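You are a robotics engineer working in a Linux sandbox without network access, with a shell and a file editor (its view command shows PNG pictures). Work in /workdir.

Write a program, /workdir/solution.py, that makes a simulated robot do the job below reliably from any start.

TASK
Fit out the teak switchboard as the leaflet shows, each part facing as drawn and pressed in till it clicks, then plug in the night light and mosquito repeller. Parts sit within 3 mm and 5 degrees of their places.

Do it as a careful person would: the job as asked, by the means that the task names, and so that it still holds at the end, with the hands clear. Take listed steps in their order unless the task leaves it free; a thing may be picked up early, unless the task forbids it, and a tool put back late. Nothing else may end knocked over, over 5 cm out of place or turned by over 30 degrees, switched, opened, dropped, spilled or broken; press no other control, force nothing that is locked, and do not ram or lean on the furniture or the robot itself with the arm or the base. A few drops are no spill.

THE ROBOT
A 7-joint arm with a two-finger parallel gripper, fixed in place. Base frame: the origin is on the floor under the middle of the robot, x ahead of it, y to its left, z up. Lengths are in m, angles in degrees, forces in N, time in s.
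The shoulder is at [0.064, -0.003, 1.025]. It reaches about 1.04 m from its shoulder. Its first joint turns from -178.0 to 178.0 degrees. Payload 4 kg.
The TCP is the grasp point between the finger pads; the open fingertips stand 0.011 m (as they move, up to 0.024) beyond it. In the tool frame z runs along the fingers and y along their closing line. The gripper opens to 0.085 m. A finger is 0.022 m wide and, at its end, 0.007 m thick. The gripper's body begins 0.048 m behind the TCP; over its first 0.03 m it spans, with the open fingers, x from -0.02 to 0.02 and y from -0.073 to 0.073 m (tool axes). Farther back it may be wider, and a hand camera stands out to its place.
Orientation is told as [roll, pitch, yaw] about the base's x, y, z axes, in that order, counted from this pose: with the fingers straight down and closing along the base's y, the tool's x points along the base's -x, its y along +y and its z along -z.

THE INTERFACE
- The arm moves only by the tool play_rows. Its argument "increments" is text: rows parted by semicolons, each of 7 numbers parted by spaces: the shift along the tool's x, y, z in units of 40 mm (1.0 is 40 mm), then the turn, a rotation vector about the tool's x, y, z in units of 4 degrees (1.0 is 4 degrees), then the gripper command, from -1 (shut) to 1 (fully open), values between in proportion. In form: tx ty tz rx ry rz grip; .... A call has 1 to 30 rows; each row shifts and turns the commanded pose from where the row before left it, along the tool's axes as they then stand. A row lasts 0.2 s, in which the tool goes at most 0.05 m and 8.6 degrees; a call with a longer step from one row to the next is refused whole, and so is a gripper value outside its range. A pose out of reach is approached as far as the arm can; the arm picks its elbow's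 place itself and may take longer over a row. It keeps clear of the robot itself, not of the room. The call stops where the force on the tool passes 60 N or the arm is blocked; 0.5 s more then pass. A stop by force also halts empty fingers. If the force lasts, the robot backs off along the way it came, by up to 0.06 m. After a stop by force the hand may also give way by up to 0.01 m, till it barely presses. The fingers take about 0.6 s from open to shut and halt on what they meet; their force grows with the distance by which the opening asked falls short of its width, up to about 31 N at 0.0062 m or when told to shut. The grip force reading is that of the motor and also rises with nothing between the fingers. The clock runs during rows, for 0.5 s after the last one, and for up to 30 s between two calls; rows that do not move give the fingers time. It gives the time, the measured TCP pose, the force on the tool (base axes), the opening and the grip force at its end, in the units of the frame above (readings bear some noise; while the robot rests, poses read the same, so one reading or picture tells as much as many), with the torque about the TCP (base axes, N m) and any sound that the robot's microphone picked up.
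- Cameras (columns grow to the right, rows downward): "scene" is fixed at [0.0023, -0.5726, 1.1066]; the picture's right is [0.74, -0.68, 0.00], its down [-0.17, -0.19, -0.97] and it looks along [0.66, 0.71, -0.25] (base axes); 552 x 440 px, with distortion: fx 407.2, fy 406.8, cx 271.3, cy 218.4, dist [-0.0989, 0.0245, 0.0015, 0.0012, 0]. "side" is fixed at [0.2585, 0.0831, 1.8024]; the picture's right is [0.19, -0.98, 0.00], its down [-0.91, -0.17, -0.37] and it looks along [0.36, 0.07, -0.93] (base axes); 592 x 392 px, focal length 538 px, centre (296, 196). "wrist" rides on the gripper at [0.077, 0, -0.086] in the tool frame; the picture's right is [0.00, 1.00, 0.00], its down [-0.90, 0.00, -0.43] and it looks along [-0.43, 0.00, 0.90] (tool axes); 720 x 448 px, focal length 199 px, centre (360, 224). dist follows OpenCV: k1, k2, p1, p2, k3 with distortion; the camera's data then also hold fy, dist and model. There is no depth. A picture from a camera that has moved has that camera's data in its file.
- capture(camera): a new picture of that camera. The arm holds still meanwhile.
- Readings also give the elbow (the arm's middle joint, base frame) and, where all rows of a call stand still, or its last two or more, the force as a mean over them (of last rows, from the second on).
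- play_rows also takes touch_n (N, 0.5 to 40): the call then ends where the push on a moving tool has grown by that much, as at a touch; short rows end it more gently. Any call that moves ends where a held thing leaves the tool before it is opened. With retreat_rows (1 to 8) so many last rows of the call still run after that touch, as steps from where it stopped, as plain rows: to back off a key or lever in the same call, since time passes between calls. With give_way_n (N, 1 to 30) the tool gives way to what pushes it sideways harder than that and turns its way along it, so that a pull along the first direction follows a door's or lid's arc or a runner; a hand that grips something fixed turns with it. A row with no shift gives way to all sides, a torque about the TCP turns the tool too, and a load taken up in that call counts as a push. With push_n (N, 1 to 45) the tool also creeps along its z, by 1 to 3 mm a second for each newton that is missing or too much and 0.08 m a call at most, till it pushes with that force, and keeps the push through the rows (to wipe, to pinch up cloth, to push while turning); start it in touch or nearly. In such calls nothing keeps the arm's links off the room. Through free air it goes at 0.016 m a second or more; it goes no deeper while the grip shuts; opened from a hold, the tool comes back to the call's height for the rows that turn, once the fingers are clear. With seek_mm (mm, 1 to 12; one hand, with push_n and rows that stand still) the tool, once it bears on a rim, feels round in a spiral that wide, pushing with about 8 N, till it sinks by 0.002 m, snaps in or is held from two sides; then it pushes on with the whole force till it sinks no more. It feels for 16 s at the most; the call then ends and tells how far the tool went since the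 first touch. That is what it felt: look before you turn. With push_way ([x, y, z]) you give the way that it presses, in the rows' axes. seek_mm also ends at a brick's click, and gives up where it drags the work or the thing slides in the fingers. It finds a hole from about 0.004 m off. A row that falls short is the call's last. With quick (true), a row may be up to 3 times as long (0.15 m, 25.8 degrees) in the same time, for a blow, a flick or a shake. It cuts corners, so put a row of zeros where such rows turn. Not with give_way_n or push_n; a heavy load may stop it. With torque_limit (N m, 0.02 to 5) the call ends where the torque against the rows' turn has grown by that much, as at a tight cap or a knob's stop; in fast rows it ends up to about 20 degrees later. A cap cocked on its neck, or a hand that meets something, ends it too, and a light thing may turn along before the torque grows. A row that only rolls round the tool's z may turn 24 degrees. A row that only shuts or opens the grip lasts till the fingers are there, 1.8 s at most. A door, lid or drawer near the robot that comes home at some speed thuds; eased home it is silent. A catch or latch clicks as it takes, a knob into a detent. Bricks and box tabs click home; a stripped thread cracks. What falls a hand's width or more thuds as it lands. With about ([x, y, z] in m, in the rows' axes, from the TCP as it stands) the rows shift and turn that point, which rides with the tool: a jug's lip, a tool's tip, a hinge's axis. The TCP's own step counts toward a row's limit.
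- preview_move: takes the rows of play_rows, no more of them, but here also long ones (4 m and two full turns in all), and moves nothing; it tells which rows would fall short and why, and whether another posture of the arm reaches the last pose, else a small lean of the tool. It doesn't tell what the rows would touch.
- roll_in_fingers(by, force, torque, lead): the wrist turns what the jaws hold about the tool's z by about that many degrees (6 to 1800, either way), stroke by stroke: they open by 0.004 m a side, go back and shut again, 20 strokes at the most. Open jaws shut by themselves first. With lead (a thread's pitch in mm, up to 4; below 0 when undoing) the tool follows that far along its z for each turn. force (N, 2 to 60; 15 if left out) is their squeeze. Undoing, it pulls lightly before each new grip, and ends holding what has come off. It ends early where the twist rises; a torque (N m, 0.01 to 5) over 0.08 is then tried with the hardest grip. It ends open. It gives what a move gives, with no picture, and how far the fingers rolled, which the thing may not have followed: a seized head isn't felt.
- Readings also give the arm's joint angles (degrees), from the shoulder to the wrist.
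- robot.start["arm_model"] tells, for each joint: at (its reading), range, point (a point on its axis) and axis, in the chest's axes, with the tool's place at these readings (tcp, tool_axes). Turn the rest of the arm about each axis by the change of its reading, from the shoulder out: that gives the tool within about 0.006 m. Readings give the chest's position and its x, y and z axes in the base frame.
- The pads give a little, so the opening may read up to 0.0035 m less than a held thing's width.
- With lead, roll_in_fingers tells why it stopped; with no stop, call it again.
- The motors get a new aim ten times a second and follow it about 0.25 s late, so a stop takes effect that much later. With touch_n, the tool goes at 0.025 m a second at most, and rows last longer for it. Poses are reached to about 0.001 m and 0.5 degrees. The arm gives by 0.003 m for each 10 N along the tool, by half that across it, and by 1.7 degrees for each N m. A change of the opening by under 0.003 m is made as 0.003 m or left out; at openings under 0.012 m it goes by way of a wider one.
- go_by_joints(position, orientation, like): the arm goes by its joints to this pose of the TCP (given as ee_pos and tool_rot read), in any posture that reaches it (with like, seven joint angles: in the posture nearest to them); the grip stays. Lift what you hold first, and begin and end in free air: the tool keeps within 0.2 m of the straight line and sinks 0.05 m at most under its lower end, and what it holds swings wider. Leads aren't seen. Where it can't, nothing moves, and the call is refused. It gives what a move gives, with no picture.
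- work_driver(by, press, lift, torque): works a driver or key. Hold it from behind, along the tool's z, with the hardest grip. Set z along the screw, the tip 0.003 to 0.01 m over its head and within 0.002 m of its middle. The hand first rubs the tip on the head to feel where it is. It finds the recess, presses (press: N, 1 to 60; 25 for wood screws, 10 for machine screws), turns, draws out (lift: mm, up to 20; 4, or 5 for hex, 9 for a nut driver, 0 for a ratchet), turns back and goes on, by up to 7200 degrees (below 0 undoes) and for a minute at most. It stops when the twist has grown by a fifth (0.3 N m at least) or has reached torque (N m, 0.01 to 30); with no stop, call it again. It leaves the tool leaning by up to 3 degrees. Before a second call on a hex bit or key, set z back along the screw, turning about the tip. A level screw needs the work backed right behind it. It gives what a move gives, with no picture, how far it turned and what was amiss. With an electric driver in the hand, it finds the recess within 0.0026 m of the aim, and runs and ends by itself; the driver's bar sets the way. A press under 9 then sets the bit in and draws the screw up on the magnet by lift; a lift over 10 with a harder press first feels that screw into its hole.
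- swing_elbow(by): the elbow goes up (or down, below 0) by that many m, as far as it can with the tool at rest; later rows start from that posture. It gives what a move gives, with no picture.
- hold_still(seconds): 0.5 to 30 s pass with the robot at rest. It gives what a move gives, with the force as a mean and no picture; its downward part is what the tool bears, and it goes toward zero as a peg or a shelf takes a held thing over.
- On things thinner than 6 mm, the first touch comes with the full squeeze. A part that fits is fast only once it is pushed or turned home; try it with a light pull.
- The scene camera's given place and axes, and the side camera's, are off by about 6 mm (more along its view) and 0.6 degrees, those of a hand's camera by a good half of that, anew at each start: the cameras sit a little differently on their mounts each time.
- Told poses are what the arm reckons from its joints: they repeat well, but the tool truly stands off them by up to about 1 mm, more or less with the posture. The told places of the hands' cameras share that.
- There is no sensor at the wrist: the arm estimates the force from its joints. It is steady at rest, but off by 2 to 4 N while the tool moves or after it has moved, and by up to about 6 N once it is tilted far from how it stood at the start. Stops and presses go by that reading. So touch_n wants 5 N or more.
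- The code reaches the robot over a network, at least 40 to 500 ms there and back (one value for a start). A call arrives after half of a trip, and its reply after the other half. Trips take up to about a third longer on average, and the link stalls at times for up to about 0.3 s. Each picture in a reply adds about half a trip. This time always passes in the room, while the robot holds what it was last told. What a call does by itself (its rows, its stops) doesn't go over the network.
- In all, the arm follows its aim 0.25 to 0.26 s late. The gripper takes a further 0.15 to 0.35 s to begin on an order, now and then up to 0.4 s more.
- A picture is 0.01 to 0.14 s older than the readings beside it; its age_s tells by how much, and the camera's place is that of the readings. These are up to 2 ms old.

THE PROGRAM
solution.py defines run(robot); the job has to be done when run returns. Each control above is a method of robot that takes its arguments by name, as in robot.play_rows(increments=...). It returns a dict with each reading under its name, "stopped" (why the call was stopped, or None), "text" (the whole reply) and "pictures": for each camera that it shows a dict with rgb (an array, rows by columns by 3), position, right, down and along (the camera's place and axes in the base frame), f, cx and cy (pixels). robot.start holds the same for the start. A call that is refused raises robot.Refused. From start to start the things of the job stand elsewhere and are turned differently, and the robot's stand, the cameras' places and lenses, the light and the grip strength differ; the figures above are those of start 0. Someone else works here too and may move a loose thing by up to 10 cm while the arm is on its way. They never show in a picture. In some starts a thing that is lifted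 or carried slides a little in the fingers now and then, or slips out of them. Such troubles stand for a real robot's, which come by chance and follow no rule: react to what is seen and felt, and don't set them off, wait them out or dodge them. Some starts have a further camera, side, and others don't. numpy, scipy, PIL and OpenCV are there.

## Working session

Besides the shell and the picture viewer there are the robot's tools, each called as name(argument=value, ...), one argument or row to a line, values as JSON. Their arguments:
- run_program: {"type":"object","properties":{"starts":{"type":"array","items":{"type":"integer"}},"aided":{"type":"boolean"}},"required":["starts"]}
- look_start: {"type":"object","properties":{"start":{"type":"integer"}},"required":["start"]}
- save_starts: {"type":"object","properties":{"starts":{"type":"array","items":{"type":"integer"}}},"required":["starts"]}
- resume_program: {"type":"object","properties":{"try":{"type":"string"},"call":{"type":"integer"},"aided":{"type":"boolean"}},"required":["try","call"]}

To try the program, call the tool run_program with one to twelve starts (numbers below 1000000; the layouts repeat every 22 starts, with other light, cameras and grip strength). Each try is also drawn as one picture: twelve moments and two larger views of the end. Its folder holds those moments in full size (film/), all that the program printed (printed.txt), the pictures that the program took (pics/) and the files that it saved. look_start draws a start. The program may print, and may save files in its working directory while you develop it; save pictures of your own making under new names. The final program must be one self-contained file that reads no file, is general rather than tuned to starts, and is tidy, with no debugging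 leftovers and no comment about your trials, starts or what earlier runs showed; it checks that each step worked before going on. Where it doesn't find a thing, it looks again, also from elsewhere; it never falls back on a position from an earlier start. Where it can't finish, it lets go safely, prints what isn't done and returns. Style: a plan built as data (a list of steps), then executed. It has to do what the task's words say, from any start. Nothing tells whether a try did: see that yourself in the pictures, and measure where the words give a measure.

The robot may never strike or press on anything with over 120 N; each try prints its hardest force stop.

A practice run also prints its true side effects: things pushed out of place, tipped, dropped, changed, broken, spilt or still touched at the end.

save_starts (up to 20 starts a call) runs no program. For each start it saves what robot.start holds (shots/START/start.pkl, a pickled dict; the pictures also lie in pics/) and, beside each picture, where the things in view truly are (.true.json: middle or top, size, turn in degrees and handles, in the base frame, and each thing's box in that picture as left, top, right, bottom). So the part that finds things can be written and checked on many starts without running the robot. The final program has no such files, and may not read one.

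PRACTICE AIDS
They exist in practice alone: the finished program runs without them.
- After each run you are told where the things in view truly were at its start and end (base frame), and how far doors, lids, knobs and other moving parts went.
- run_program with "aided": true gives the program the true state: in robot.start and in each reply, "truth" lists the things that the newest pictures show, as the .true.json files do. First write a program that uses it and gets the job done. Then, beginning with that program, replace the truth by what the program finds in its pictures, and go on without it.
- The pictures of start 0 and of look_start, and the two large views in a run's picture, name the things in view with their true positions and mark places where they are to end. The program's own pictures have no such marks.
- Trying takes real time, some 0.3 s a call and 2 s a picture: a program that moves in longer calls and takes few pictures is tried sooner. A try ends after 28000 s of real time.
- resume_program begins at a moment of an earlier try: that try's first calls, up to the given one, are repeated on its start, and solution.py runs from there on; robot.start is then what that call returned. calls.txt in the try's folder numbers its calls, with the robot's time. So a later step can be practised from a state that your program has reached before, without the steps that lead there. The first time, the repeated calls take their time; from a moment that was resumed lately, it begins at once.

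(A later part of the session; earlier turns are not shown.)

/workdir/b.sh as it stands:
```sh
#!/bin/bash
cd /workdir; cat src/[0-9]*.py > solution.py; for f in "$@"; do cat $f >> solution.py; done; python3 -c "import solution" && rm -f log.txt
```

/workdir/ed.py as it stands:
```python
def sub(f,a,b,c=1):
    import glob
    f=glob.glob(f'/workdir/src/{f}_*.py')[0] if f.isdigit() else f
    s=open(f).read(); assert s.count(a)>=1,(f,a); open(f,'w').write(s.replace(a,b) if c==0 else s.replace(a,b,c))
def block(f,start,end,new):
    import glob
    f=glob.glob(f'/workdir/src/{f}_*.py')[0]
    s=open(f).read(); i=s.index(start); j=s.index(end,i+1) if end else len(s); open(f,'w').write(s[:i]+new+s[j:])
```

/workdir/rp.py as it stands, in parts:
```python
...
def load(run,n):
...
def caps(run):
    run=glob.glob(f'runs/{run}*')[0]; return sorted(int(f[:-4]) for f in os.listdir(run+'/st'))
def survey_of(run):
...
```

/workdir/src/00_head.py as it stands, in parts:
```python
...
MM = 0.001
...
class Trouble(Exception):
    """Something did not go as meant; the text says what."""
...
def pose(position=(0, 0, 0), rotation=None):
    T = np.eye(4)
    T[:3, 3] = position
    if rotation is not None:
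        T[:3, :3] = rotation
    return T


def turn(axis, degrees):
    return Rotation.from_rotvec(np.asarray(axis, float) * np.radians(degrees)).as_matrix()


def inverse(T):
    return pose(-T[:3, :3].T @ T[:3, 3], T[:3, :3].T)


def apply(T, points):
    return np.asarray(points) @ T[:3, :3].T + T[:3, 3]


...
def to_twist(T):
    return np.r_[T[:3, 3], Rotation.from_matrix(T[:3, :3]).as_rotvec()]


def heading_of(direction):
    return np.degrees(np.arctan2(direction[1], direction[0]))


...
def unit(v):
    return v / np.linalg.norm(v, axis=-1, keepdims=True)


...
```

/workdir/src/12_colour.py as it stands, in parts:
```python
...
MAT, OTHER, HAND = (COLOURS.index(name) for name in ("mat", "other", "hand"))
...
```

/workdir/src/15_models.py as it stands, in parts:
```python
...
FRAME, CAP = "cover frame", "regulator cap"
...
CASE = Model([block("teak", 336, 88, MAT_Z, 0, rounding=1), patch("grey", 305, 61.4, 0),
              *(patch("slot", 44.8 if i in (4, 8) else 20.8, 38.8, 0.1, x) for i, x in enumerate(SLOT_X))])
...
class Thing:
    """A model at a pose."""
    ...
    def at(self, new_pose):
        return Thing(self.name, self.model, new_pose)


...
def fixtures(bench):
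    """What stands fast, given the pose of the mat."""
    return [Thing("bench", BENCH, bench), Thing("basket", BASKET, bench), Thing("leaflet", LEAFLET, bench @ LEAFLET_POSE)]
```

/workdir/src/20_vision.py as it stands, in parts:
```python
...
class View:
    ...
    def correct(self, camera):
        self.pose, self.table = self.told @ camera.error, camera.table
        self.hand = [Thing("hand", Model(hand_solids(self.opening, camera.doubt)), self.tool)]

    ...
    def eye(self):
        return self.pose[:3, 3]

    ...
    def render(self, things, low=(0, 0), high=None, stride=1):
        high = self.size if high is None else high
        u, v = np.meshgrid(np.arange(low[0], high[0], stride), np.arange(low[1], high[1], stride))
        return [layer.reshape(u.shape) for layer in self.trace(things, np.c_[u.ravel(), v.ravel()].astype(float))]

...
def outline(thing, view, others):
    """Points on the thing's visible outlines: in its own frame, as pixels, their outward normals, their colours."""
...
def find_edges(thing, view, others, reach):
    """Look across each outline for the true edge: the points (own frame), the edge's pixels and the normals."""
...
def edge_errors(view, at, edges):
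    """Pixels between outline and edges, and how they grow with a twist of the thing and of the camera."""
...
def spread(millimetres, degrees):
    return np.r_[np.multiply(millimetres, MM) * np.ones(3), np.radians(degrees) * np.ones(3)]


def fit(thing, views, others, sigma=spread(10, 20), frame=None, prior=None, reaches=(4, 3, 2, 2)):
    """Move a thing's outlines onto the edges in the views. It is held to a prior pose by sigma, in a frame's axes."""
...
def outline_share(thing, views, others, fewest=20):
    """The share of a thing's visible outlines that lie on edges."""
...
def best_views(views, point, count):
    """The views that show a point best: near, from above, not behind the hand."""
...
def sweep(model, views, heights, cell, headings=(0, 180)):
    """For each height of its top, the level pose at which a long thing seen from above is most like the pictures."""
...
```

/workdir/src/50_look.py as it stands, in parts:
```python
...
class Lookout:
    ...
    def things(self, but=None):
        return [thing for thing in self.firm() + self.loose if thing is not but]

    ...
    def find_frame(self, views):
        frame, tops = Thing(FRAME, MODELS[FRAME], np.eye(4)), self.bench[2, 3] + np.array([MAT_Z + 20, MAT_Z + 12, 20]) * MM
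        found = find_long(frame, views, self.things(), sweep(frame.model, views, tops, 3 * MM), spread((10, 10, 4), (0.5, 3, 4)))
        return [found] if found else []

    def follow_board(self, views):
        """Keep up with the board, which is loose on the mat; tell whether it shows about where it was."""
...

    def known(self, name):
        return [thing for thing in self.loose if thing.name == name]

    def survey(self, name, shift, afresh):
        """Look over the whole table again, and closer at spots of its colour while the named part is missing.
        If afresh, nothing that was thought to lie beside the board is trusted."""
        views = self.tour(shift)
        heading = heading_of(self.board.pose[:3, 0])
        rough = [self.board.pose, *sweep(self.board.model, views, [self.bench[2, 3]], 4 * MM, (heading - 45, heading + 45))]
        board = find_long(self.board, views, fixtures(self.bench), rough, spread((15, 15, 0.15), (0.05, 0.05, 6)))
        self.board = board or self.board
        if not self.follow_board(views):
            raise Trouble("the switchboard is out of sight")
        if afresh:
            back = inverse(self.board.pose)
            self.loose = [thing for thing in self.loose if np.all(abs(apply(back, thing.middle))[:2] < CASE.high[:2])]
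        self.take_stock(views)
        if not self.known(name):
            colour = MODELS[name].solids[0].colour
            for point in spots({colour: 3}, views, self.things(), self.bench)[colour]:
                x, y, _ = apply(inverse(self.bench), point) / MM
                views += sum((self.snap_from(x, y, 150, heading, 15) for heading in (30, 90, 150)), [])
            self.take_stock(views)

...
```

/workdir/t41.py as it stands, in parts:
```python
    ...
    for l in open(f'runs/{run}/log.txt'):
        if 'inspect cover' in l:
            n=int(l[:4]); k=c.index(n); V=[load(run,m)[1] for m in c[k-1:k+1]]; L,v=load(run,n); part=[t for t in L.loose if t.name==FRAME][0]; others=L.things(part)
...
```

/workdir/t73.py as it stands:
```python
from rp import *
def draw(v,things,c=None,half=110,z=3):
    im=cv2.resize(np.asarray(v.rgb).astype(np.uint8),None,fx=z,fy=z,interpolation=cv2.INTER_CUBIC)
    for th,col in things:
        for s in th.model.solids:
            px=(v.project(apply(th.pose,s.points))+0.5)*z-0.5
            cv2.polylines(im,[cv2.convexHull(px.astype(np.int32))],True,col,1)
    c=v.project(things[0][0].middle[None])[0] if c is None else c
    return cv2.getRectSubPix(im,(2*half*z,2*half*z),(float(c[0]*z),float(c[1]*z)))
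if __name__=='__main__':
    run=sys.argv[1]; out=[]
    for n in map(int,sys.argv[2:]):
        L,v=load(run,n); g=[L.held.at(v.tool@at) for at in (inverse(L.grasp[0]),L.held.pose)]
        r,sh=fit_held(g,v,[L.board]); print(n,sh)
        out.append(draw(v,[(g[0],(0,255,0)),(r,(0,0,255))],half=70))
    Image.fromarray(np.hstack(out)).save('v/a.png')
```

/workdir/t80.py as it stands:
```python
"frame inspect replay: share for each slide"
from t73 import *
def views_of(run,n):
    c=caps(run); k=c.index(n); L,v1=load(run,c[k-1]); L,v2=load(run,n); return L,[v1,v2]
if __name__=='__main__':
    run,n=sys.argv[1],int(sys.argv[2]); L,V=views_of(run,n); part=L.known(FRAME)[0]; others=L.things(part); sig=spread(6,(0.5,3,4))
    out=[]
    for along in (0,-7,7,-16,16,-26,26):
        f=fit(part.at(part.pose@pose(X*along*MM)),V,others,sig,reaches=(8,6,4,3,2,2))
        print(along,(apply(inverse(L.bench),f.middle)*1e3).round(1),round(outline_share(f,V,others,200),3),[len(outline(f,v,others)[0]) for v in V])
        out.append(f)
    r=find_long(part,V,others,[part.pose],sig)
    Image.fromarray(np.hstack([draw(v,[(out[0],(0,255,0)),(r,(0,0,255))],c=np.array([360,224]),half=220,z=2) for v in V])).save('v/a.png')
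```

View /workdir/v/a.png

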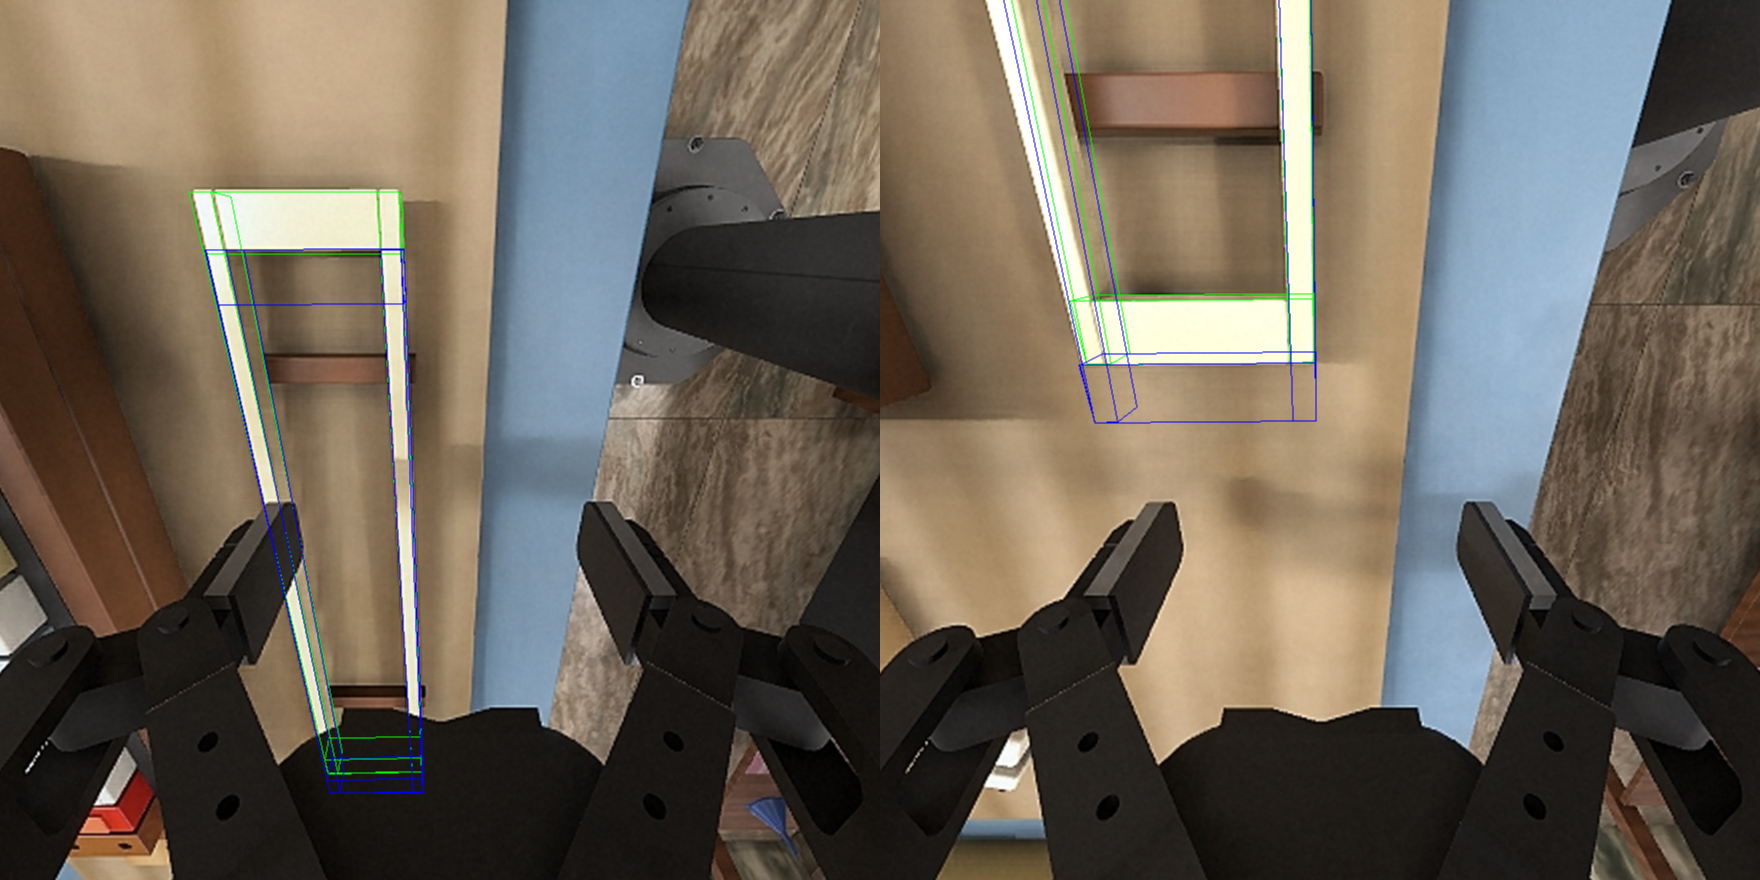

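```bash
cd /workdir && sed -n '/^class View/,/^# -.* fitting outlines/p' src/20_vision.py; cat t78.py
```

```text
class View:
    """A picture of the hand camera, with the tool's pose and the opening at that time."""

    def __init__(self, camera, picture, tool, opening):
        self.rgb = picture["rgb"].astype(np.float32)
        self.focal, self.centre = picture["f"], np.array([picture["cx"], picture["cy"]]) - 0.5
        self.size, self.code = np.array(self.rgb.shape[1::-1]), colour_code(self.rgb)
        self.tool, self.told, self.opening = tool, tool @ camera.place, opening
        self.correct(camera)

    def correct(self, camera):
        self.pose, self.table = self.told @ camera.error, camera.table
        self.hand = [Thing("hand", Model(hand_solids(self.opening, camera.doubt)), self.tool)]

    def cover(self, held):
        """From now on count a held thing as part of the hand."""
        grown = [Solid("hand", (s.points + 1.2 * MM * np.sign(s.points - s.middle)) / MM) for s in held.model.solids]
        self.hand = [*self.hand, Thing("hand", Model(grown), held.pose)]

    @property
    def eye(self):
        return self.pose[:3, 3]

    def project(self, points):
        local = (points - self.eye) @ self.pose[:3, :3]
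        return local[..., :2] / np.maximum(local[..., 2:], 1e-3) * self.focal + self.centre

    def depth(self, point):
        return (point - self.eye) @ self.pose[:3, 2]

    def inside(self, pixels, border=0):
        return np.all((pixels >= border) & (pixels < self.size - 1 - border), axis=-1)

    def trace(self, things, pixels):
        """What each pixel should show: its colour, its nearness (1 / depth), the thing and the solid."""
        rays = np.c_[(pixels - self.centre) / self.focal, np.ones(len(pixels))] @ self.pose[:3, :3].T
        ways = unit(rays)
        colour, nearness = np.full(len(rays), OTHER), np.zeros(len(rays))
        owner, piece = np.full(len(rays), -1), np.full(len(rays), -1)
        for number, thing in enumerate([*things, *self.hand]):
            to = thing.middle - self.eye
            chosen = np.flatnonzero((ways @ to) ** 2 >= to @ to - thing.model.radius ** 2)
            if len(chosen):
                back = inverse(thing.pose)
                index, near = cast(thing.model.solids, apply(back, self.eye), rays[chosen] @ back[:3, :3].T)
                first = near > nearness[chosen]
                chosen, index = chosen[first], index[first]
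                colour[chosen] = np.array([COLOURS.index(s.colour) for s in thing.model.solids])[index]
                nearness[chosen], owner[chosen], piece[chosen] = near[first], number, index
        return colour, nearness, owner, piece

    def render(self, things, low=(0, 0), high=None, stride=1):
        high = self.size if high is None else high
        u, v = np.meshgrid(np.arange(low[0], high[0], stride), np.arange(low[1], high[1], stride))
        return [layer.reshape(u.shape) for layer in self.trace(things, np.c_[u.ravel(), v.ravel()].astype(float))]

    def evidence(self, colour, expected, code):
        """How much better a colour explains these pixels than what is expected there."""
        usual = np.maximum(self.table[expected, code], self.table[MAT, code] - 1.5)
        return np.interp(self.table[colour, code] - usual, (-4, 3.5, 12), (-4, 3.5, 5)) * (expected != HAND)


class Window:
    """The evidence for the colours of a model in the part of a picture around a point."""

    def __init__(self, view, model, point, others, reach=0.015):
        self.view, self.model = view, model
        corners = view.project(point + (model.radius + reach) * 1.1 * DIRECTIONS[::6])
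        self.low = np.clip(corners.min(0), 0, view.size - 2).astype(int)
        self.high = np.clip(corners.max(0), self.low + 2, view.size).astype(int)
        expected, nearness = view.render(others, self.low, self.high)[:2]
        code = view.code[self.low[1]:self.high[1], self.low[0]:self.high[0]]
        self.nearness = nearness.astype(np.float16)
        self.open = (expected != HAND) & (nearness * (view.depth(point) - 0.6 * model.radius) < 1)
        self.maps = np.array([view.evidence(c, expected, code) * self.open for c in model.colours], np.float16)
        self.scale = view.focal / max(view.depth(point), 0.03)
        self.floor = floor_under(point, next(thing.pose for thing in others if thing.name == "bench"))

    def penalty(self, rotations, heights):
        """What is taken off the evidence for poses at which the model would reach into the floor."""
        lowest = (rotations[:, 2] @ self.model.points.T).min(1)[:, None] + heights
        return 4 * ramp(self.floor - lowest, 3 * MM, 20 * MM)

    def blurred(self, blur):
        maps = [cv2.GaussianBlur(m, (0, 0), max(0.5, blur * self.scale)) for m in self.maps.astype(np.float32)]
        return np.pad(maps, ((0, 0), (1, 1), (1, 1)))

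    def rough(self, maps, rotations, origins, count, shifts=np.zeros((1, 3))):
        """Evidence (times m^2) for many poses at once, each at several shifts, from a few surface points."""
        points, colours, areas = self.model.silhouettes
        middles = origins + rotations @ self.model.middle
        seen_from = (np.einsum("nij,ni->nj", rotations, self.view.eye - middles) @ DIRECTIONS.T).argmax(1)
        pixels = self.view.project(points[seen_from, :count] @ rotations.transpose(0, 2, 1) + origins[:, None])
        pixels = (pixels - self.low + 1.5).astype(np.float32)
        layer = colours[seen_from, :count] * maps[0].size
        height, width = maps.shape[1:]
        scores = []
        for du, dv in self.view.project(middles.mean(0) + shifts) - self.view.project(middles.mean(0)):
            u = np.clip(pixels[..., 0] + np.float32(du), 0, width - 1).astype(np.int32)
            v = np.clip(pixels[..., 1] + np.float32(dv), 0, height - 1).astype(np.int32)
            scores.append(maps.take(layer + v * width + u).mean(1))
        return (np.array(scores).T - self.penalty(rotations, origins[:, 2:] + shifts[:, 2])) * areas[seen_from, None]

    def exact(self, thing):
        """Sums over the pixels that the thing would cover (in m^2): of evidence, of area, and of how much better
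        its small details (marks, pins) explain theirs than its main colour would."""
        colour, nearness, owner, _ = self.view.render([thing], self.low, self.high)
        v, u = np.nonzero((owner == 0) & self.open & (nearness > 0.99 * self.nearness))
        slant = self.view.depth(thing.middle) / np.linalg.norm(thing.middle - self.view.eye)
        gained = self.maps[np.searchsorted(self.model.colours, colour[v, u]), v, u].astype(float)
        plain = self.maps[self.model.colours.index(COLOURS.index(self.model.solids[0].colour)), v, u]
        detail = np.isin(colour[v, u], self.model.details)
        total = gained.sum() - len(u) * self.penalty(thing.pose[None, :3, :3], thing.pose[2, 3]).item()
        return np.array([total, len(u), (gained - np.maximum(plain, 0))[detail].sum()]) * slant / self.scale ** 2


# ---------------------------------------------------------------- fitting outlines
"bearings benchmark: first find + calibration margins"
from rp import *
from multiprocessing import Pool
def one(run):
    c=caps(run); log=open(f'runs/{run}/log.txt').read().split('\n')
    n=[int(l[:4]) for l in log if 'learn' in l][0]; nb=[int(l[:4]) for l in log if 'bearings' in l][0]
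    B=load(run,c[c.index(nb)+1])[0].board.pose
    if run=='030_start220': B=shifted(B,[0,0.0247,0])
    V=[load(run,m)[1] for m in c[:c.index(n)+1]]; cam=copy(CAM0)
    for v in V: v.correct(cam)
    v=V[-6]; t=time.time()
    rough=[at@pose(rotation=turn(Z,w)) for at in sweep(CASE,[v],np.arange(0.66,0.92,0.02),6*MM) for w in (0,180)]
    case=find_long(Thing('board',CASE,np.eye(4)),[v],[],rough,spread(30,(0.3,0.3,10))); t1=time.time()-t
    if not case: print(run,'NONE'); return
    bench=facing_away(level(case.pose,case.pose[2,3])); board=case.at(bench); views=V[-5:]
    cam.balance(views,[board,*fixtures(bench)]); R=[]; t=time.time()
    for a,u,w in itertools.product((0,-26,26),(0,12,-12),(0,180)):
        f,_,s=calibrate(board.at(bench@pose(np.array([a,0,u])*MM,turn(Z,w))),views); d=apart(f.pose,B); R.append((s,d[0]<0.005 and d[1]<3))
    print(run,len(V),'first',(apply(inverse(B),case.pose[:3,3])*1e3).round(),round(outline_share(case,[v],[],200),2),'right',round(max([s for s,ok in R if ok],default=0),2),sum(ok for _,ok in R),'wrong',round(max(s for s,ok in R if not ok),2),round(t1),round(time.time()-t),flush=True)
if __name__=='__main__':
    runs=[os.path.basename(r) for a in sys.argv[1:] for r in sorted(glob.glob(f'runs/{a}*'))]
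    with Pool(2) as p: p.map(one,runs,chunksize=1)
```

```bash
cd /workdir && export OMP_NUM_THREADS=1 OPENBLAS_NUM_THREADS=1 && cat > t81.py <<'E'
"frame inspect benchmark: margins of measures"
from t80 import *
from multiprocessing import Pool
def cross(thing,views,others):
    close=total=0
    for view in views:
        for k,e in enumerate((outline(thing,view,others)[:3],find_edges(thing,view,others,2))):
            err,J,_=edge_errors(view,thing.pose,e); w=unit(J[:,:3])[:,0]**2
            if k: close+=w[abs(err)<1].sum()
            else: total+=w.sum()
    return close/max(total,20)
def colour(thing,views,others):
    t=0;n=0
    for v in views:
        c,_,o,_=v.render([thing,*others],stride=3); code=v.code[::3,::3]; m=o==0
        t+=np.clip(v.table[c[m],code[m]]-v.table[MAT,code[m]],-4,4).sum(); n+=m.sum()
    return t/max(n,1)
def one(run):
    log=open(f'runs/{run}/log.txt').read().split('\n'); l=[l for l in log if 'inspect cover' in l]
    if not l: return
    n=int(l[0][:4]); L,V=views_of(run,n); part=L.known(FRAME)[0]; others=L.things(part); sig=spread(6,(0.5,3,4)); R=[]
    for along in (0,-7,7,-16,16,-26,26):
        f=fit(part.at(part.pose@pose(X*along*MM)),V,others,sig,reaches=(8,6,4,3,2,2))
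        x=apply(inverse(L.bench),f.middle)[0]*1e3
        R.append((abs(x)<2.5,outline_share(f,V,others,200),cross(f,V,others),colour(f,V,others)))
    R=np.array(R); ok=R[:,0]>0
    print(run,' | '.join(f"{R[ok,k].max(initial=-9):.2f} {R[~ok,k].max():.2f}" for k in (1,2,3)),flush=True)
if __name__=='__main__':
    runs=[os.path.basename(r) for a in sys.argv[1:] for r in sorted(glob.glob(f'runs/{a}*'))]
    with Pool(2) as p: p.map(one,runs,chunksize=1)
E
time python3 t81.py 028 029 030 033 034
```

```text
028_start201 0.87 0.83 | 0.75 0.53 | 2.98 2.32
028_start200 1.00 0.84 | 0.99 0.51 | 2.69 2.22
028_start203 0.93 0.80 | 0.99 0.50 | 2.51 1.74
028_start202 1.00 0.84 | 0.99 0.51 | 2.91 2.26
028_start204 0.97 0.83 | 0.90 0.47 | 2.58 2.02
028_start205 0.99 0.86 | 0.95 0.52 | 2.72 2.15
028_start206 0.96 0.86 | 0.99 0.50 | 2.53 1.68
028_start207 0.99 0.83 | 0.99 0.50 | 3.02 2.49
029_start208 0.86 0.83 | 0.55 0.50 | 2.39 2.09
029_start209 1.00 0.84 | 0.99 0.52 | 3.00 2.05
029_start210 0.97 0.82 | 1.00 0.51 | 2.58 2.00
029_start211 1.00 0.84 | 0.98 0.51 | 2.92 2.25
029_start212 0.97 0.83 | 0.89 0.51 | 2.84 2.12
029_start213 0.83 0.83 | 0.45 0.62 | 2.99 2.35
030_start213 0.86 0.81 | 0.60 0.67 | 3.09 2.17
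029_start215 0.82 0.78 | 0.56 0.51 | 2.86 2.31
030_start214 1.00 0.82 | 1.00 0.50 | 3.11 2.65
030_start216 1.00 0.85 | 1.00 0.51 | 2.90 2.13
030_start217 0.96 0.85 | 0.84 0.49 | 2.97 2.69
030_start218 1.00 0.83 | 1.00 0.50 | 2.98 2.35
030_start219 0.98 0.84 | 0.96 0.51 | 2.68 2.01
030_start221 0.98 0.83 | 0.93 0.50 | 2.97 2.13
033_start222 0.85 0.84 | 0.50 0.53 | 2.72 2.13
033_start223 0.94 0.79 | 0.99 0.50 | 2.89 2.29
033_start224 0.92 0.76 | 1.00 0.51 | 2.69 2.10
033_start225 0.87 0.83 | 0.79 0.52 | 2.90 2.62
033_start226 0.89 0.78 | 0.88 0.49 | 3.05 2.45
033_start227 0.95 0.82 | 0.99 0.57 | 2.90 2.20
033_start228 0.99 0.87 | 0.97 0.50 | 2.79 2.26
033_start242 0.98 0.84 | 0.98 0.50 | 2.93 2.58
034_start229 0.96 0.84 | 0.88 0.52 | 2.97 2.48
034_start230 0.77 0.79 | 0.52 0.53 | 2.75 2.06
034_start231 0.99 0.84 | 1.00 0.51 | 2.93 2.04
034_start232 1.00 0.83 | 1.00 0.50 | 3.03 2.46
034_start233 0.97 0.82 | 0.98 0.51 | 2.99 2.30
034_start234 0.94 0.81 | 0.99 0.57 | 2.96 2.59
034_start235 0.92 0.81 | 0.83 0.52 | 3.06 2.23
034_start236 0.99 0.83 | 1.00 0.54 | 3.07 2.33
real	0m44.446s
user	1m23.404s
sys	0m0.835s
```

```bash
cd /workdir && export OMP_NUM_THREADS=1 OPENBLAS_NUM_THREADS=1 && python3 - <<'E'
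from ed import *
block('20','def find_long','def right_end_up','''def colour_match(thing, views):
    """How much better, on the mean, a thing's colours explain the pixels that it covers than the mat's colour does."""
    total = count = 0
    for view in views:
        colour, _, owner, _ = view.render([thing], stride=4)
        colour, code = colour[owner == 0], view.code[::4, ::4][owner == 0]
        total += np.clip(view.table[colour, code] - view.table[MAT, code], -4, 4).sum(dtype=float)
        count += len(code)
    return total / max(count, 100)


def find_long(thing, views, known, candidates, sigma):
    """The case or the frame at the best of some rough poses; None if it doesn't show there.
    Slid along its length by a slot's pitch or a bar's width, such a thing still fits fairly, so slides are tried too."""
    def best_of(poses):
        tries = [fit(thing.at(at), views, known, sigma, reaches=(8, 6, 4, 3, 2, 2)) for at in poses]
        return max(tries, key=lambda found: outline_share(found, views, known, 200) + colour_match(found, views) / 2)

    first = best_of(candidates).pose
    best = best_of(first @ pose(X * along * MM) for along in (0, -7, 7, -16, 16, -26, 26, -38, 38, -52, 52))
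    return best if outline_share(best, views, known, 200) >= (0.6 if colour_match(best, views) > 2 else 0.7) else None


''')
E
./b.sh && cat > t82.py <<'E'
"find_long benchmark: first case find, frame survey, frame inspect, board re-find"
from t80 import *
from multiprocessing import Pool
def desc(f,B,V,others,t):
    if not f: return 'NONE'
    d=apply(inverse(B),f.pose[:3,3])*1e3
    return f"{d.round().astype(int)} s{outline_share(f,V,others,200):.2f} c{colour_match(f,V):.2f} {time.time()-t:.0f}s"
def one(run):
    c=caps(run); log=open(f'runs/{run}/log.txt').read().split('\n'); out=[]
    n=[int(l[:4]) for l in log if 'learn' in l][0]; nb=[int(l[:4]) for l in log if 'bearings' in l][0]
    L,S,_=survey_of(run); B=L.board.pose
    v=load(run,c[c.index(n)-5])[1]; v.correct(copy(CAM0)); t=time.time()
    rough=[at@pose(rotation=turn(Z,w)) for at in sweep(CASE,[v],np.arange(0.66,0.92,0.02),6*MM) for w in (0,180)]
    out.append(desc(find_long(Thing('board',CASE,np.eye(4)),[v],[],rough,spread(30,(0.3,0.3,10))),B,[v],[],t))
    L.loose=[x for x in L.loose if x.name!=FRAME]; t=time.time(); f=L.find_frame(S); out.append(desc(f and f[0],B,S,L.things(),t))
    l=[l for l in log if 'inspect cover' in l]
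    if l:
        M,V=views_of(run,int(l[0][:4])); part=M.known(FRAME)[0]; others=M.things(part); t=time.time()
        out.append(desc(find_long(part,V,others,[part.pose],spread(6,(0.5,3,4))),B,V,others,t))
    l=[l for l in log if ' survey ' in l]
    if l:
        k=c.index(int(l[0][:4])); M=load(run,c[k])[0]; V=[load(run,m)[1] for m in c[k-13:k+1]]; t=time.time(); h=heading_of(M.board.pose[:3,0])
        rough=[M.board.pose,*sweep(M.board.model,V,[M.bench[2,3]],4*MM,(h-45,h+45))]
        out.append(desc(find_long(M.board,V,fixtures(M.bench),rough,spread((15,15,.15),(.05,.05,6))),B,V,fixtures(M.bench),t))
    print(run,' | '.join(out),flush=True)
if __name__=='__main__':
    runs=[os.path.basename(r) for a in sys.argv[1:] for r in sorted(glob.glob(f'runs/{a}*'))]
    with Pool(2) as p: p.map(one,runs,chunksize=1)
E
time timeout 570 python3 t82.py 034 033 030
```

```text
034_start230 [-2  2  0] s0.97 c1.81 8s | [   0 -130  -36] s0.95 c1.81 28s | [  -1 -130  -37] s0.77 c2.76 2s | [0 0 1] s0.78 c3.10 15s
034_start229 [3 1 0] s0.89 c1.54 9s | [   0 -130  -36] s0.99 c1.78 27s | [   0 -129  -37] s0.96 c3.00 2s | [0 0 1] s0.66 c3.09 18s
034_start232 [ 0 -5 -3] s0.93 c1.26 8s | [   0 -130  -36] s0.99 c1.75 27s | [   0 -130  -38] s0.99 c2.96 2s
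034_start231 [ 1 -3  3] s0.97 c1.47 9s | [   0 -130  -36] s0.98 c1.81 28s | [   0 -129  -37] s0.99 c2.96 2s | [-1  0  2] s0.62 c3.00 19s
034_start233 [1 3 3] s0.92 c1.61 8s | [   0 -130  -36] s1.00 c1.88 31s | [   0 -130  -36] s0.97 c3.02 1s
034_start234 [ 1 -3 -2] s0.98 c1.86 8s | [   0 -130  -36] s0.98 c1.90 31s | [   0 -130  -38] s0.94 c2.94 2s
034_start235 [ 5  3 -9] s0.97 c2.20 8s | [   0 -130  -36] s0.97 c1.87 30s | [   0 -129  -38] s0.92 c3.03 2s
034_start236 [ 7  1 -5] s0.98 c1.74 8s | [   0 -130  -36] s0.98 c1.74 30s | [   0 -130  -37] s0.99 c3.13 1s
033_start222 [ 0 -5 -3] s0.99 c1.91 9s | [   0 -130  -36] s0.99 c1.73 29s | [  -1 -130  -37] s0.85 c2.77 2s
033_start223 [0 3 5] s0.97 c1.44 8s | [   0 -130  -36] s1.00 c1.92 30s | [   0 -130  -36] s0.94 c2.92 2s | [0 0 1] s0.64 c3.03 14s
033_start224 [-5  0  1] s0.91 c1.71 10s | [   0 -130  -36] s0.96 c1.80 31s | [   0 -129  -38] s0.91 c2.76 2s
033_start225 [ 0 -8 -1] s0.95 c0.87 10s | [   0 -130  -36] s0.98 c1.88 29s | [  -1 -130  -37] s0.87 c2.90 2s
033_start226 [ 1 -2  0] s0.91 c1.27 9s | [   0 -130  -36] s0.95 c1.80 33s | [   0 -130  -37] s0.89 c3.04 2s
033_start227 [-4 -4 -2] s0.92 c1.26 9s | [   0 -130  -36] s0.87 c1.75 32s | [   0 -130  -37] s0.95 c2.83 2s
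033_start228 [ 1 -3  0] s0.94 c2.07 10s | [   0 -130  -36] s0.99 c1.73 33s | [   1 -130  -37] s0.99 c2.81 2s
030_start213 [ 1 -1  1] s0.98 c1.28 10s | [   0 -130  -36] s0.93 c1.81 34s | [  -1 -130  -37] s0.86 c3.07 2s
033_start242 [  5  -2 -10] s0.95 c0.82 8s | [   0 -130  -36] s0.96 c1.82 30s | [   0 -130  -37] s0.98 c2.95 2s | [0 0 2] s0.66 c3.05 20s
030_start214 [ 5  2 -4] s0.99 c1.95 10s | [   0 -130  -36] s0.96 c1.69 31s | [   0 -130  -38] s1.00 c3.05 1s
030_start216 [ 1 -1  4] s0.97 c1.68 10s | [   0 -130  -36] s0.98 c1.78 32s | [   0 -130  -36] s1.00 c2.93 2s | [0 1 1] s0.68 c3.15 16s
030_start218 [-4  3 -4] s0.90 c1.06 10s | [   0 -130  -36] s0.98 c1.89 34s | [   0 -130  -37] s1.00 c2.92 2s | [0 1 1] s0.68 c2.86 20s
030_start217 [-2  3  5] s0.89 c1.19 9s | [   0 -130  -36] s0.99 c1.73 32s | [   0 -129  -38] s0.97 c2.97 2s | [0 1 1] s0.80 c2.77 46s
real	9m30.020s
user	0m1.395s
sys	0m0.175s
```

```bash
cd /workdir && export OMP_NUM_THREADS=1 OPENBLAS_NUM_THREADS=1 && pkill -f t82.py; cat > t83.py <<'E'
from t80 import *
run=sys.argv[1]; c=caps(run); log=open(f'runs/{run}/log.txt').read().split('\n')
l=[l for l in log if ' survey ' in l]; k=c.index(int(l[0][:4])); M=load(run,c[k])[0]; V=[load(run,m)[1] for m in c[k-13:k+1]]
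F=fixtures(M.bench)
print(outline_share(M.board,V,F,200),outline_share(M.board,V,M.things(M.board),200))
print([(len(outline(M.board,v,F)[0]),round(outline_share(M.board,[v],F),2)) for v in V])
h=heading_of(M.board.pose[:3,0]); rough=[M.board.pose,*sweep(M.board.model,V,[M.bench[2,3]],4*MM,(h-45,h+45))]
for r in rough:
    f=fit(M.board.at(r),V,F,spread((15,15,.15),(.05,.05,6)),reaches=(8,6,4,3,2,2)); print((to_twist(inverse(M.board.pose)@r)*1e3).round(1),(to_twist(inverse(M.board.pose)@f.pose)*1e3).round(1),outline_share(f,V,F,200))
Image.fromarray(np.hstack([draw(v,[(M.board,(0,255,0))],half=200,z=2) for v in (V[1],V[11])])).save('v/a.png')
E
python3 t83.py 034_start231
```

```text
0.7938073708727222 0.7938073708727222
[(685, np.float64(0.67)), (1083, np.float64(0.89)), (1144, np.float64(0.83)), (438, np.float64(0.74)), (320, np.float64(0.86)), (1087, np.float64(0.77)), (1457, np.float64(0.91)), (659, np.float64(0.89)), (35, np.float64(0.71)), (52, np.float64(0.19)), (112, np.float64(0.1)), (113, np.float64(0.11)), (83, np.float64(0.04)), (31, np.float64(0.1))]
[0. 0. 0. 0. 0. 0.] [-0.5  0.1  1.8  1.7 -2.4 -1.4] 0.5963822148577741
[-0.6  1.3  0.   0.   0.   9.4] [-0.5  0.1  1.8  1.7 -2.4 -1.4] 0.5988123187405054
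```

View /workdir/v/a.png

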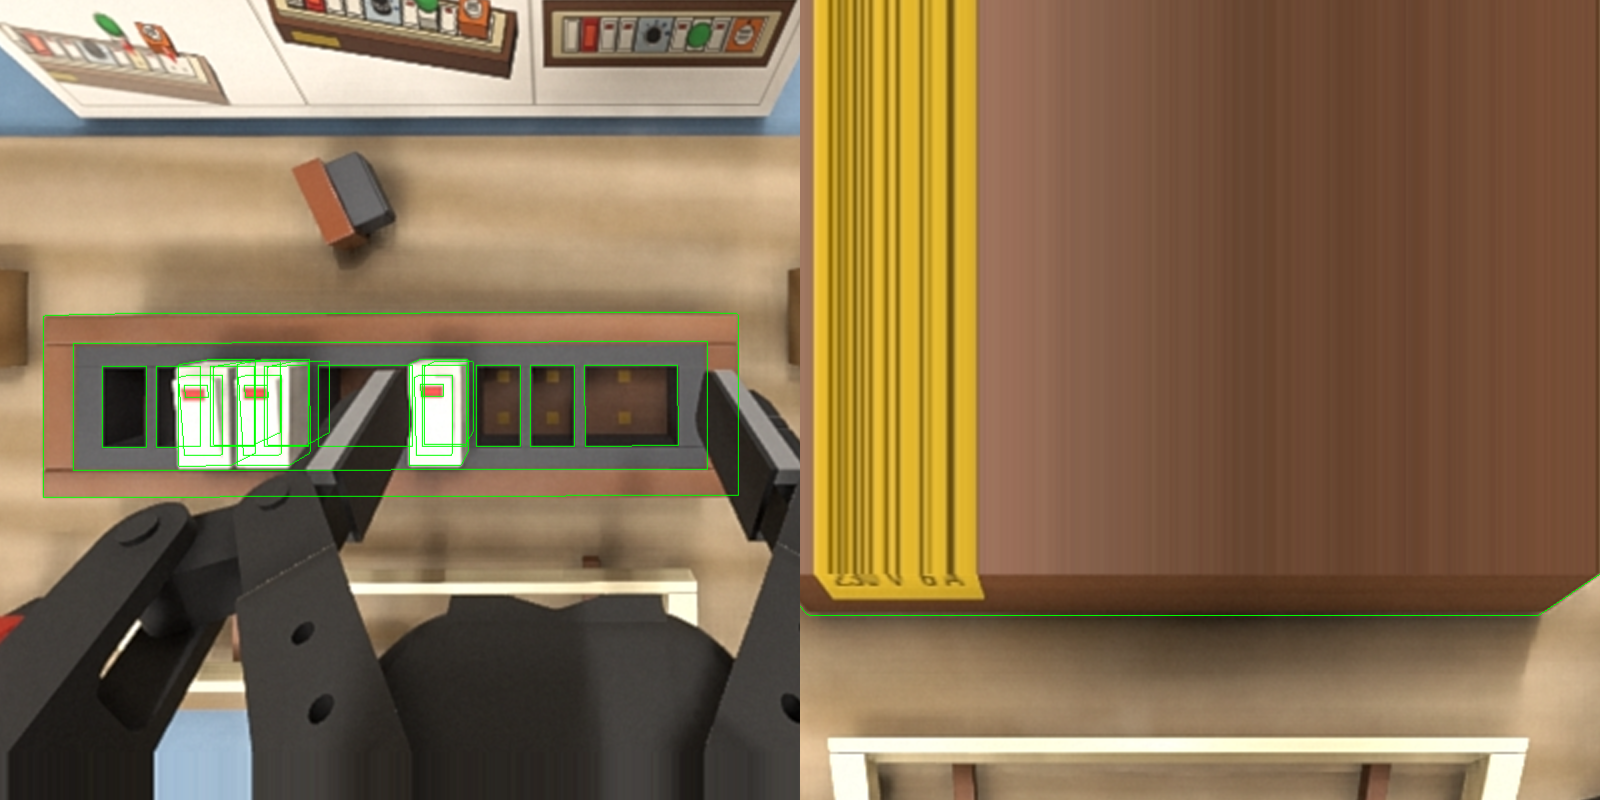

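```bash
cd /workdir && export OMP_NUM_THREADS=1 OPENBLAS_NUM_THREADS=1 && python3 - <<'E'
from ed import *
block('50','        heading = heading_of(self.board.pose[:3, 0])\n        rough','        if afresh:','''        self.find_board(best_views(views, self.board.middle, 5) or views)
''')
sub('50','''    def known(self, name):''','''    def find_board(self, views):
        """Find the board again, wherever on the mat it may have been pushed to."""
        heading = heading_of(self.board.pose[:3, 0])
        rough = [self.board.pose, *sweep(self.board.model, views, [self.bench[2, 3]], 4 * MM, (heading - 45, heading + 45))]
        board = find_long(self.board, views, fixtures(self.bench), rough, spread((15, 15, 0.15), (0.05, 0.05, 6)))
        self.board = board or self.board
        if not self.follow_board(views):
            raise Trouble("the switchboard is out of sight")

    def known(self, name):''')
E
./b.sh && sed -n '/def find_board/,/def miss/p' src/50_look.py && cat > t83.py <<'E'
"board re-find from a wrong belief"
from t80 import *
from multiprocessing import Pool
def one(a):
    run,n=a; c=caps(run); k=c.index(n); M=load(run,c[k])[0]; V=[load(run,m)[1] for m in c[k-13:k+1]]; B=M.board.pose; out=[]
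    for d in (pose(),pose([0.07,0.03,0],turn(Z,8)),pose([-0.026,0,0]),pose([-0.05,-0.06,0],turn(Z,-15))):
        M.board=M.board.at(B@d); t=time.time(); W=best_views(V,M.board.middle,5)
        try: M.find_board(W); out.append(f"{(to_twist(inverse(B)@M.board.pose)[[0,1,5]]*[1e3,1e3,57.3]).round(1)} {outline_share(M.board,W,fixtures(M.bench),200):.2f}")
        except Trouble as e: out.append('LOST')
    print(run,len(M.wanted),' | '.join(out),round(time.time()-t),flush=True)
if __name__=='__main__':
    jobs=[(os.path.basename(r),int(l[:4])) for a in sys.argv[1:] for r in sorted(glob.glob(f'runs/{a}*')) for l in open(r+'/log.txt') if ' survey ' in l]
    with Pool(2) as p: p.map(one,jobs,chunksize=1)
E
time timeout 560 python3 t83.py 034 033 030_start217 030_start218 028
```

```text
    def find_board(self, views):
        """Find the board again, wherever on the mat it may have been pushed to."""
        heading = heading_of(self.board.pose[:3, 0])
        rough = [self.board.pose, *sweep(self.board.model, views, [self.bench[2, 3]], 4 * MM, (heading - 45, heading + 45))]
        board = find_long(self.board, views, fixtures(self.bench), rough, spread((15, 15, 0.15), (0.05, 0.05, 6)))
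        self.board = board or self.board
        if not self.follow_board(views):
            raise Trouble("the switchboard is out of sight")

    def known(self, name):
        return [thing for thing in self.loose if thing.name == name]

    def survey(self, name, shift, afresh):
        """Look over the whole table again, and closer at spots of its colour while the named part is missing.
        If afresh, nothing that was thought to lie beside the board is trusted."""
        views = self.tour(shift)
        self.find_board(best_views(views, self.board.middle, 5) or views)
        if afresh:
            back = inverse(self.board.pose)
            self.loose = [thing for thing in self.loose if np.all(abs(apply(back, thing.middle))[:2] < CASE.high[:2])]
        self.take_stock(views)
        if not self.known(name):
            colour = MODELS[name].solids[0].colour
            for point in spots({colour: 3}, views, self.things(), self.bench)[colour]:
                x, y, _ = apply(inverse(self.bench), point) / MM
                views += sum((self.snap_from(x, y, 150, heading, 15) for heading in (30, 90, 150)), [])
            self.take_stock(views)

    def miss(self, thing):
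034_start230 13 [ 0.2  0.1 -0.1] 0.90 | [ 0.3  0.1 -0. ] 0.91 | [ 0.2  0.1 -0.1] 0.90 | LOST 6
034_start229 11 [-0.2 -0.5 -0.1] 0.87 | [-0.3 -0.4 -0. ] 0.88 | [-0.2 -0.5 -0.1] 0.87 | LOST 7
034_start231 11 [ 0.3 -0.4 -0.1] 0.88 | [ 0.2 -0.3 -0. ] 0.89 | [ 0.3 -0.4 -0.1] 0.88 | LOST 8
033_start223 14 [ 0.1  0.  -0. ] 0.92 | [ 0.  -0.1  0. ] 0.94 | [ 0.2  0.  -0. ] 0.93 | LOST 6
033_start242 12 [ 0.5 -0.2 -0. ] 0.93 | [ 0.3 -0.4  0. ] 0.95 | [ 0.5 -0.3 -0. ] 0.93 | LOST 6
030_start217 3 [ 0.  -0.2  0. ] 0.87 | [-0.1 -0.2 -0.1] 0.85 | [-0.1 -0.3  0. ] 0.86 | [ 0.  -0.1  0.1] 0.82 11
030_start218 13 [ 0.1  0.1 -0.1] 0.92 | [-0.   0.1 -0.1] 0.93 | [ 0.1  0.1 -0.1] 0.92 | LOST 6
028_start206 14 [ 0.   0.2 -0. ] 0.88 | [-0.2  0.1  0. ] 0.91 | [ 0.   0.2 -0. ] 0.88 | [0.1 0.5 0.1] 0.78 7
028_start201 3 [-0.1  0.  -0. ] 0.83 | [-0.3  0.  -0.1] 0.80 | [-0.1  0.  -0. ] 0.84 | [ 0.   0.3 -0.1] 0.80 15
real	3m10.921s
user	5m33.595s
sys	0m0.630s
```

```bash
cd /workdir && cp -r src bak/src_1510; for s in 232 233 235; do grep -B3 -A3 "left the tool" runs/034_start$s/log.txt | cut -c1-130; echo; done; grep -h " touch " runs/03[34]*/log.txt | awk '{print int($4*2+100.5)/2-50}' | sort -n | uniq -c | tr '\n' ';'; grep -A45 "FITTED night" runs/034_start234/log.txt | cut -c1-150
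```

```text
 212   561       off [-0.1  0.2 12.4] 0.2
 214   565 let go [77.9  0.2 12.4  0.   0.2 -0. ] False
 220   578   heard snap
 221   579   STOP play_rows stopped in row 1: the held thing left the tool; the commanded pose is now the measured one [0.0, -0.8,
 221   579 touch 2.5
 222   579     board True [ 0.1 -0.7  0. ]
 222   579 FITTED rocker  real 917 cpu 176 pics 56

 119   327       off [-1.  -0.2  7.4] 0.6
 121   330 let go [-51.   -0.2   7.4   0.2   0.4   0.4] False
 127   342   heard snap
 128   343   STOP play_rows stopped in row 1: the held thing left the tool; the commanded pose is now the measured one [0.4, 0.4, 
 128   343 touch 2.4
 129   343     board True [-0.1 -0.1  0. ]
 129   343 FITTED rocker  real 716 cpu 154 pics 35

 133   364       off [-1.8  0.2  7. ] 0.9
 135   367 let go [-51.8   0.2   7.   -0.1   0.9   0.1] False
 141   379   heard snap
 142   380   STOP play_rows stopped in row 1: the held thing left the tool; the commanded pose is now the measured one [2.1, 2.6, 
 142   380 touch 0.4
 143   380     board True [ 0.7 -0.3  0.1]
 143   380 FITTED rocker  real 735 cpu 157 pics 40

      8 -0.5;     44 0;     42 0.5;     22 1;      6 1.5;      2 2;      5 2.5;      1 3.5;      1 9;      1 10;      2 13.5; 581  1436 FITTED night light  real 1872 cpu 310 pics 139
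 591  1458     lead 88.1 share 0.82
 591  1458 inspect mosquito repeller [328. 126. -24.] moved [1.1 0.6]  True
 591  1458 plan 15.2 w 42 c 0.2 y [ 0. -1.  0.] 11 > 10 stage [374. -50. -24.] ptilt 90
 597  1487 picked 42.0 refit [-0.1  0.  -0.   0.1 -0.1 -0. ] short [-0.1  0.  -0.3]
 599  1490     held d [ 0.3 -0.3  0.3] [-0.1  0.1  0.1] true d [] sh 1.0 
 602  1497 let go [373.7 -51.1 -23.9  90.8 -52.6  90.7] False
 615  1524     lead 113.7 share 0.77
 615  1524 inspect mosquito repeller [379. -59. -24.] moved [0.5 0.3]  True
 615  1524 plan 6.7 w 42 c 0.4 y [ 0. -1.  0.] 60 > 30 final [0. 0. 0.] ptilt 0
 623  1545 picked 42.0 refit [-0.   0.1 -0.  -0.   0.   0.3] short [0.2 0.  0.2]
 627  1554     held d [ 0.7 -0.1  0.6] [-0.2  0.2 -0.1] true d [] sh 0.96 
 627  1554     board True [-1.3  0.4 -0. ]
 631  1562     held d [ 0.6 -0.2  0.6] [0.1 0.1 0.1] true d [] sh 0.97 
 631  1562     board True [-1.3  0.6 -0.1]
 634  1568     held d [ 0.6 -0.2  0.5] [ 0.   0.1 -0. ] true d [] sh 0.95 
 634  1568     board True [-1.4  0.6 -0.1]
 634  1568       off [0. 0. 0.] 0.0
 635  1572       off [ 0.3  0.4 13.8] 0.2
 637  1573     held d [ 0.6 -0.2  0.5] [-0.1  0.1 -0.2] true d [] sh 0.97 
 637  1573     board True [-1.2  0.4 -0.1]
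 639  1576     held d [ 0.7 -0.2  0.6] [0.  0.2 0. ] true d [] sh 0.98 
 639  1576     board True [-1.4  0.5 -0.1]
 639  1576       off [0. 0. 0.] 0.0
 640  1580       off [ 0.5  0.2 13.6] 0.3
 642  1581     held d [ 0.6 -0.2  0.6] [-0.1  0.2 -0.1] true d [] sh 0.97 
 642  1581     board True [-1.4  0.7 -0.1]
 646  1590     held d [ 0.7 -0.2  0.6] [-0.1  0.1 -0.2] true d [] sh 0.97 
 646  1590     board True [-1.3  0.6 -0.1]
 646  1590       off [-1.7 -0.   0. ] 0.0
 647  1593       off [-1.1  0.3 14.1] 0.3
 649  1594     held d [ 0.6 -0.2  0.6] [-0.1  0.3 -0.1] true d [] sh 0.98 
 649  1594     board True [-1.3  0.4 -0.1]
 652  1600     held d [ 0.6 -0.2  0.6] [ 0.   0.1 -0.1] true d [] sh 0.98 
 652  1600     board True [-1.3  0.4 -0.1]
 652  1600       off [ 1.7 -0.   0. ] 0.0
 653  1605       off [1.4 0.5 1.3] 0.3
 654  1608   heard snap
 656  1611 let go [117.1   0.4  15.5   0.4   0.6   0.2] True
 656  1611       off [ 1.1  0.4 -0.5] 0.8
 657  1611     board True [-1.1  0.4 -0. ]
 657  1611 FITTED mosquito repeller  real 2065 cpu 340 pics 158
 659  1615 END real 2067 cpu 340 pics 158
```

```bash
cd /workdir && ./b.sh dev_log.py
```

```text
(no output)
```

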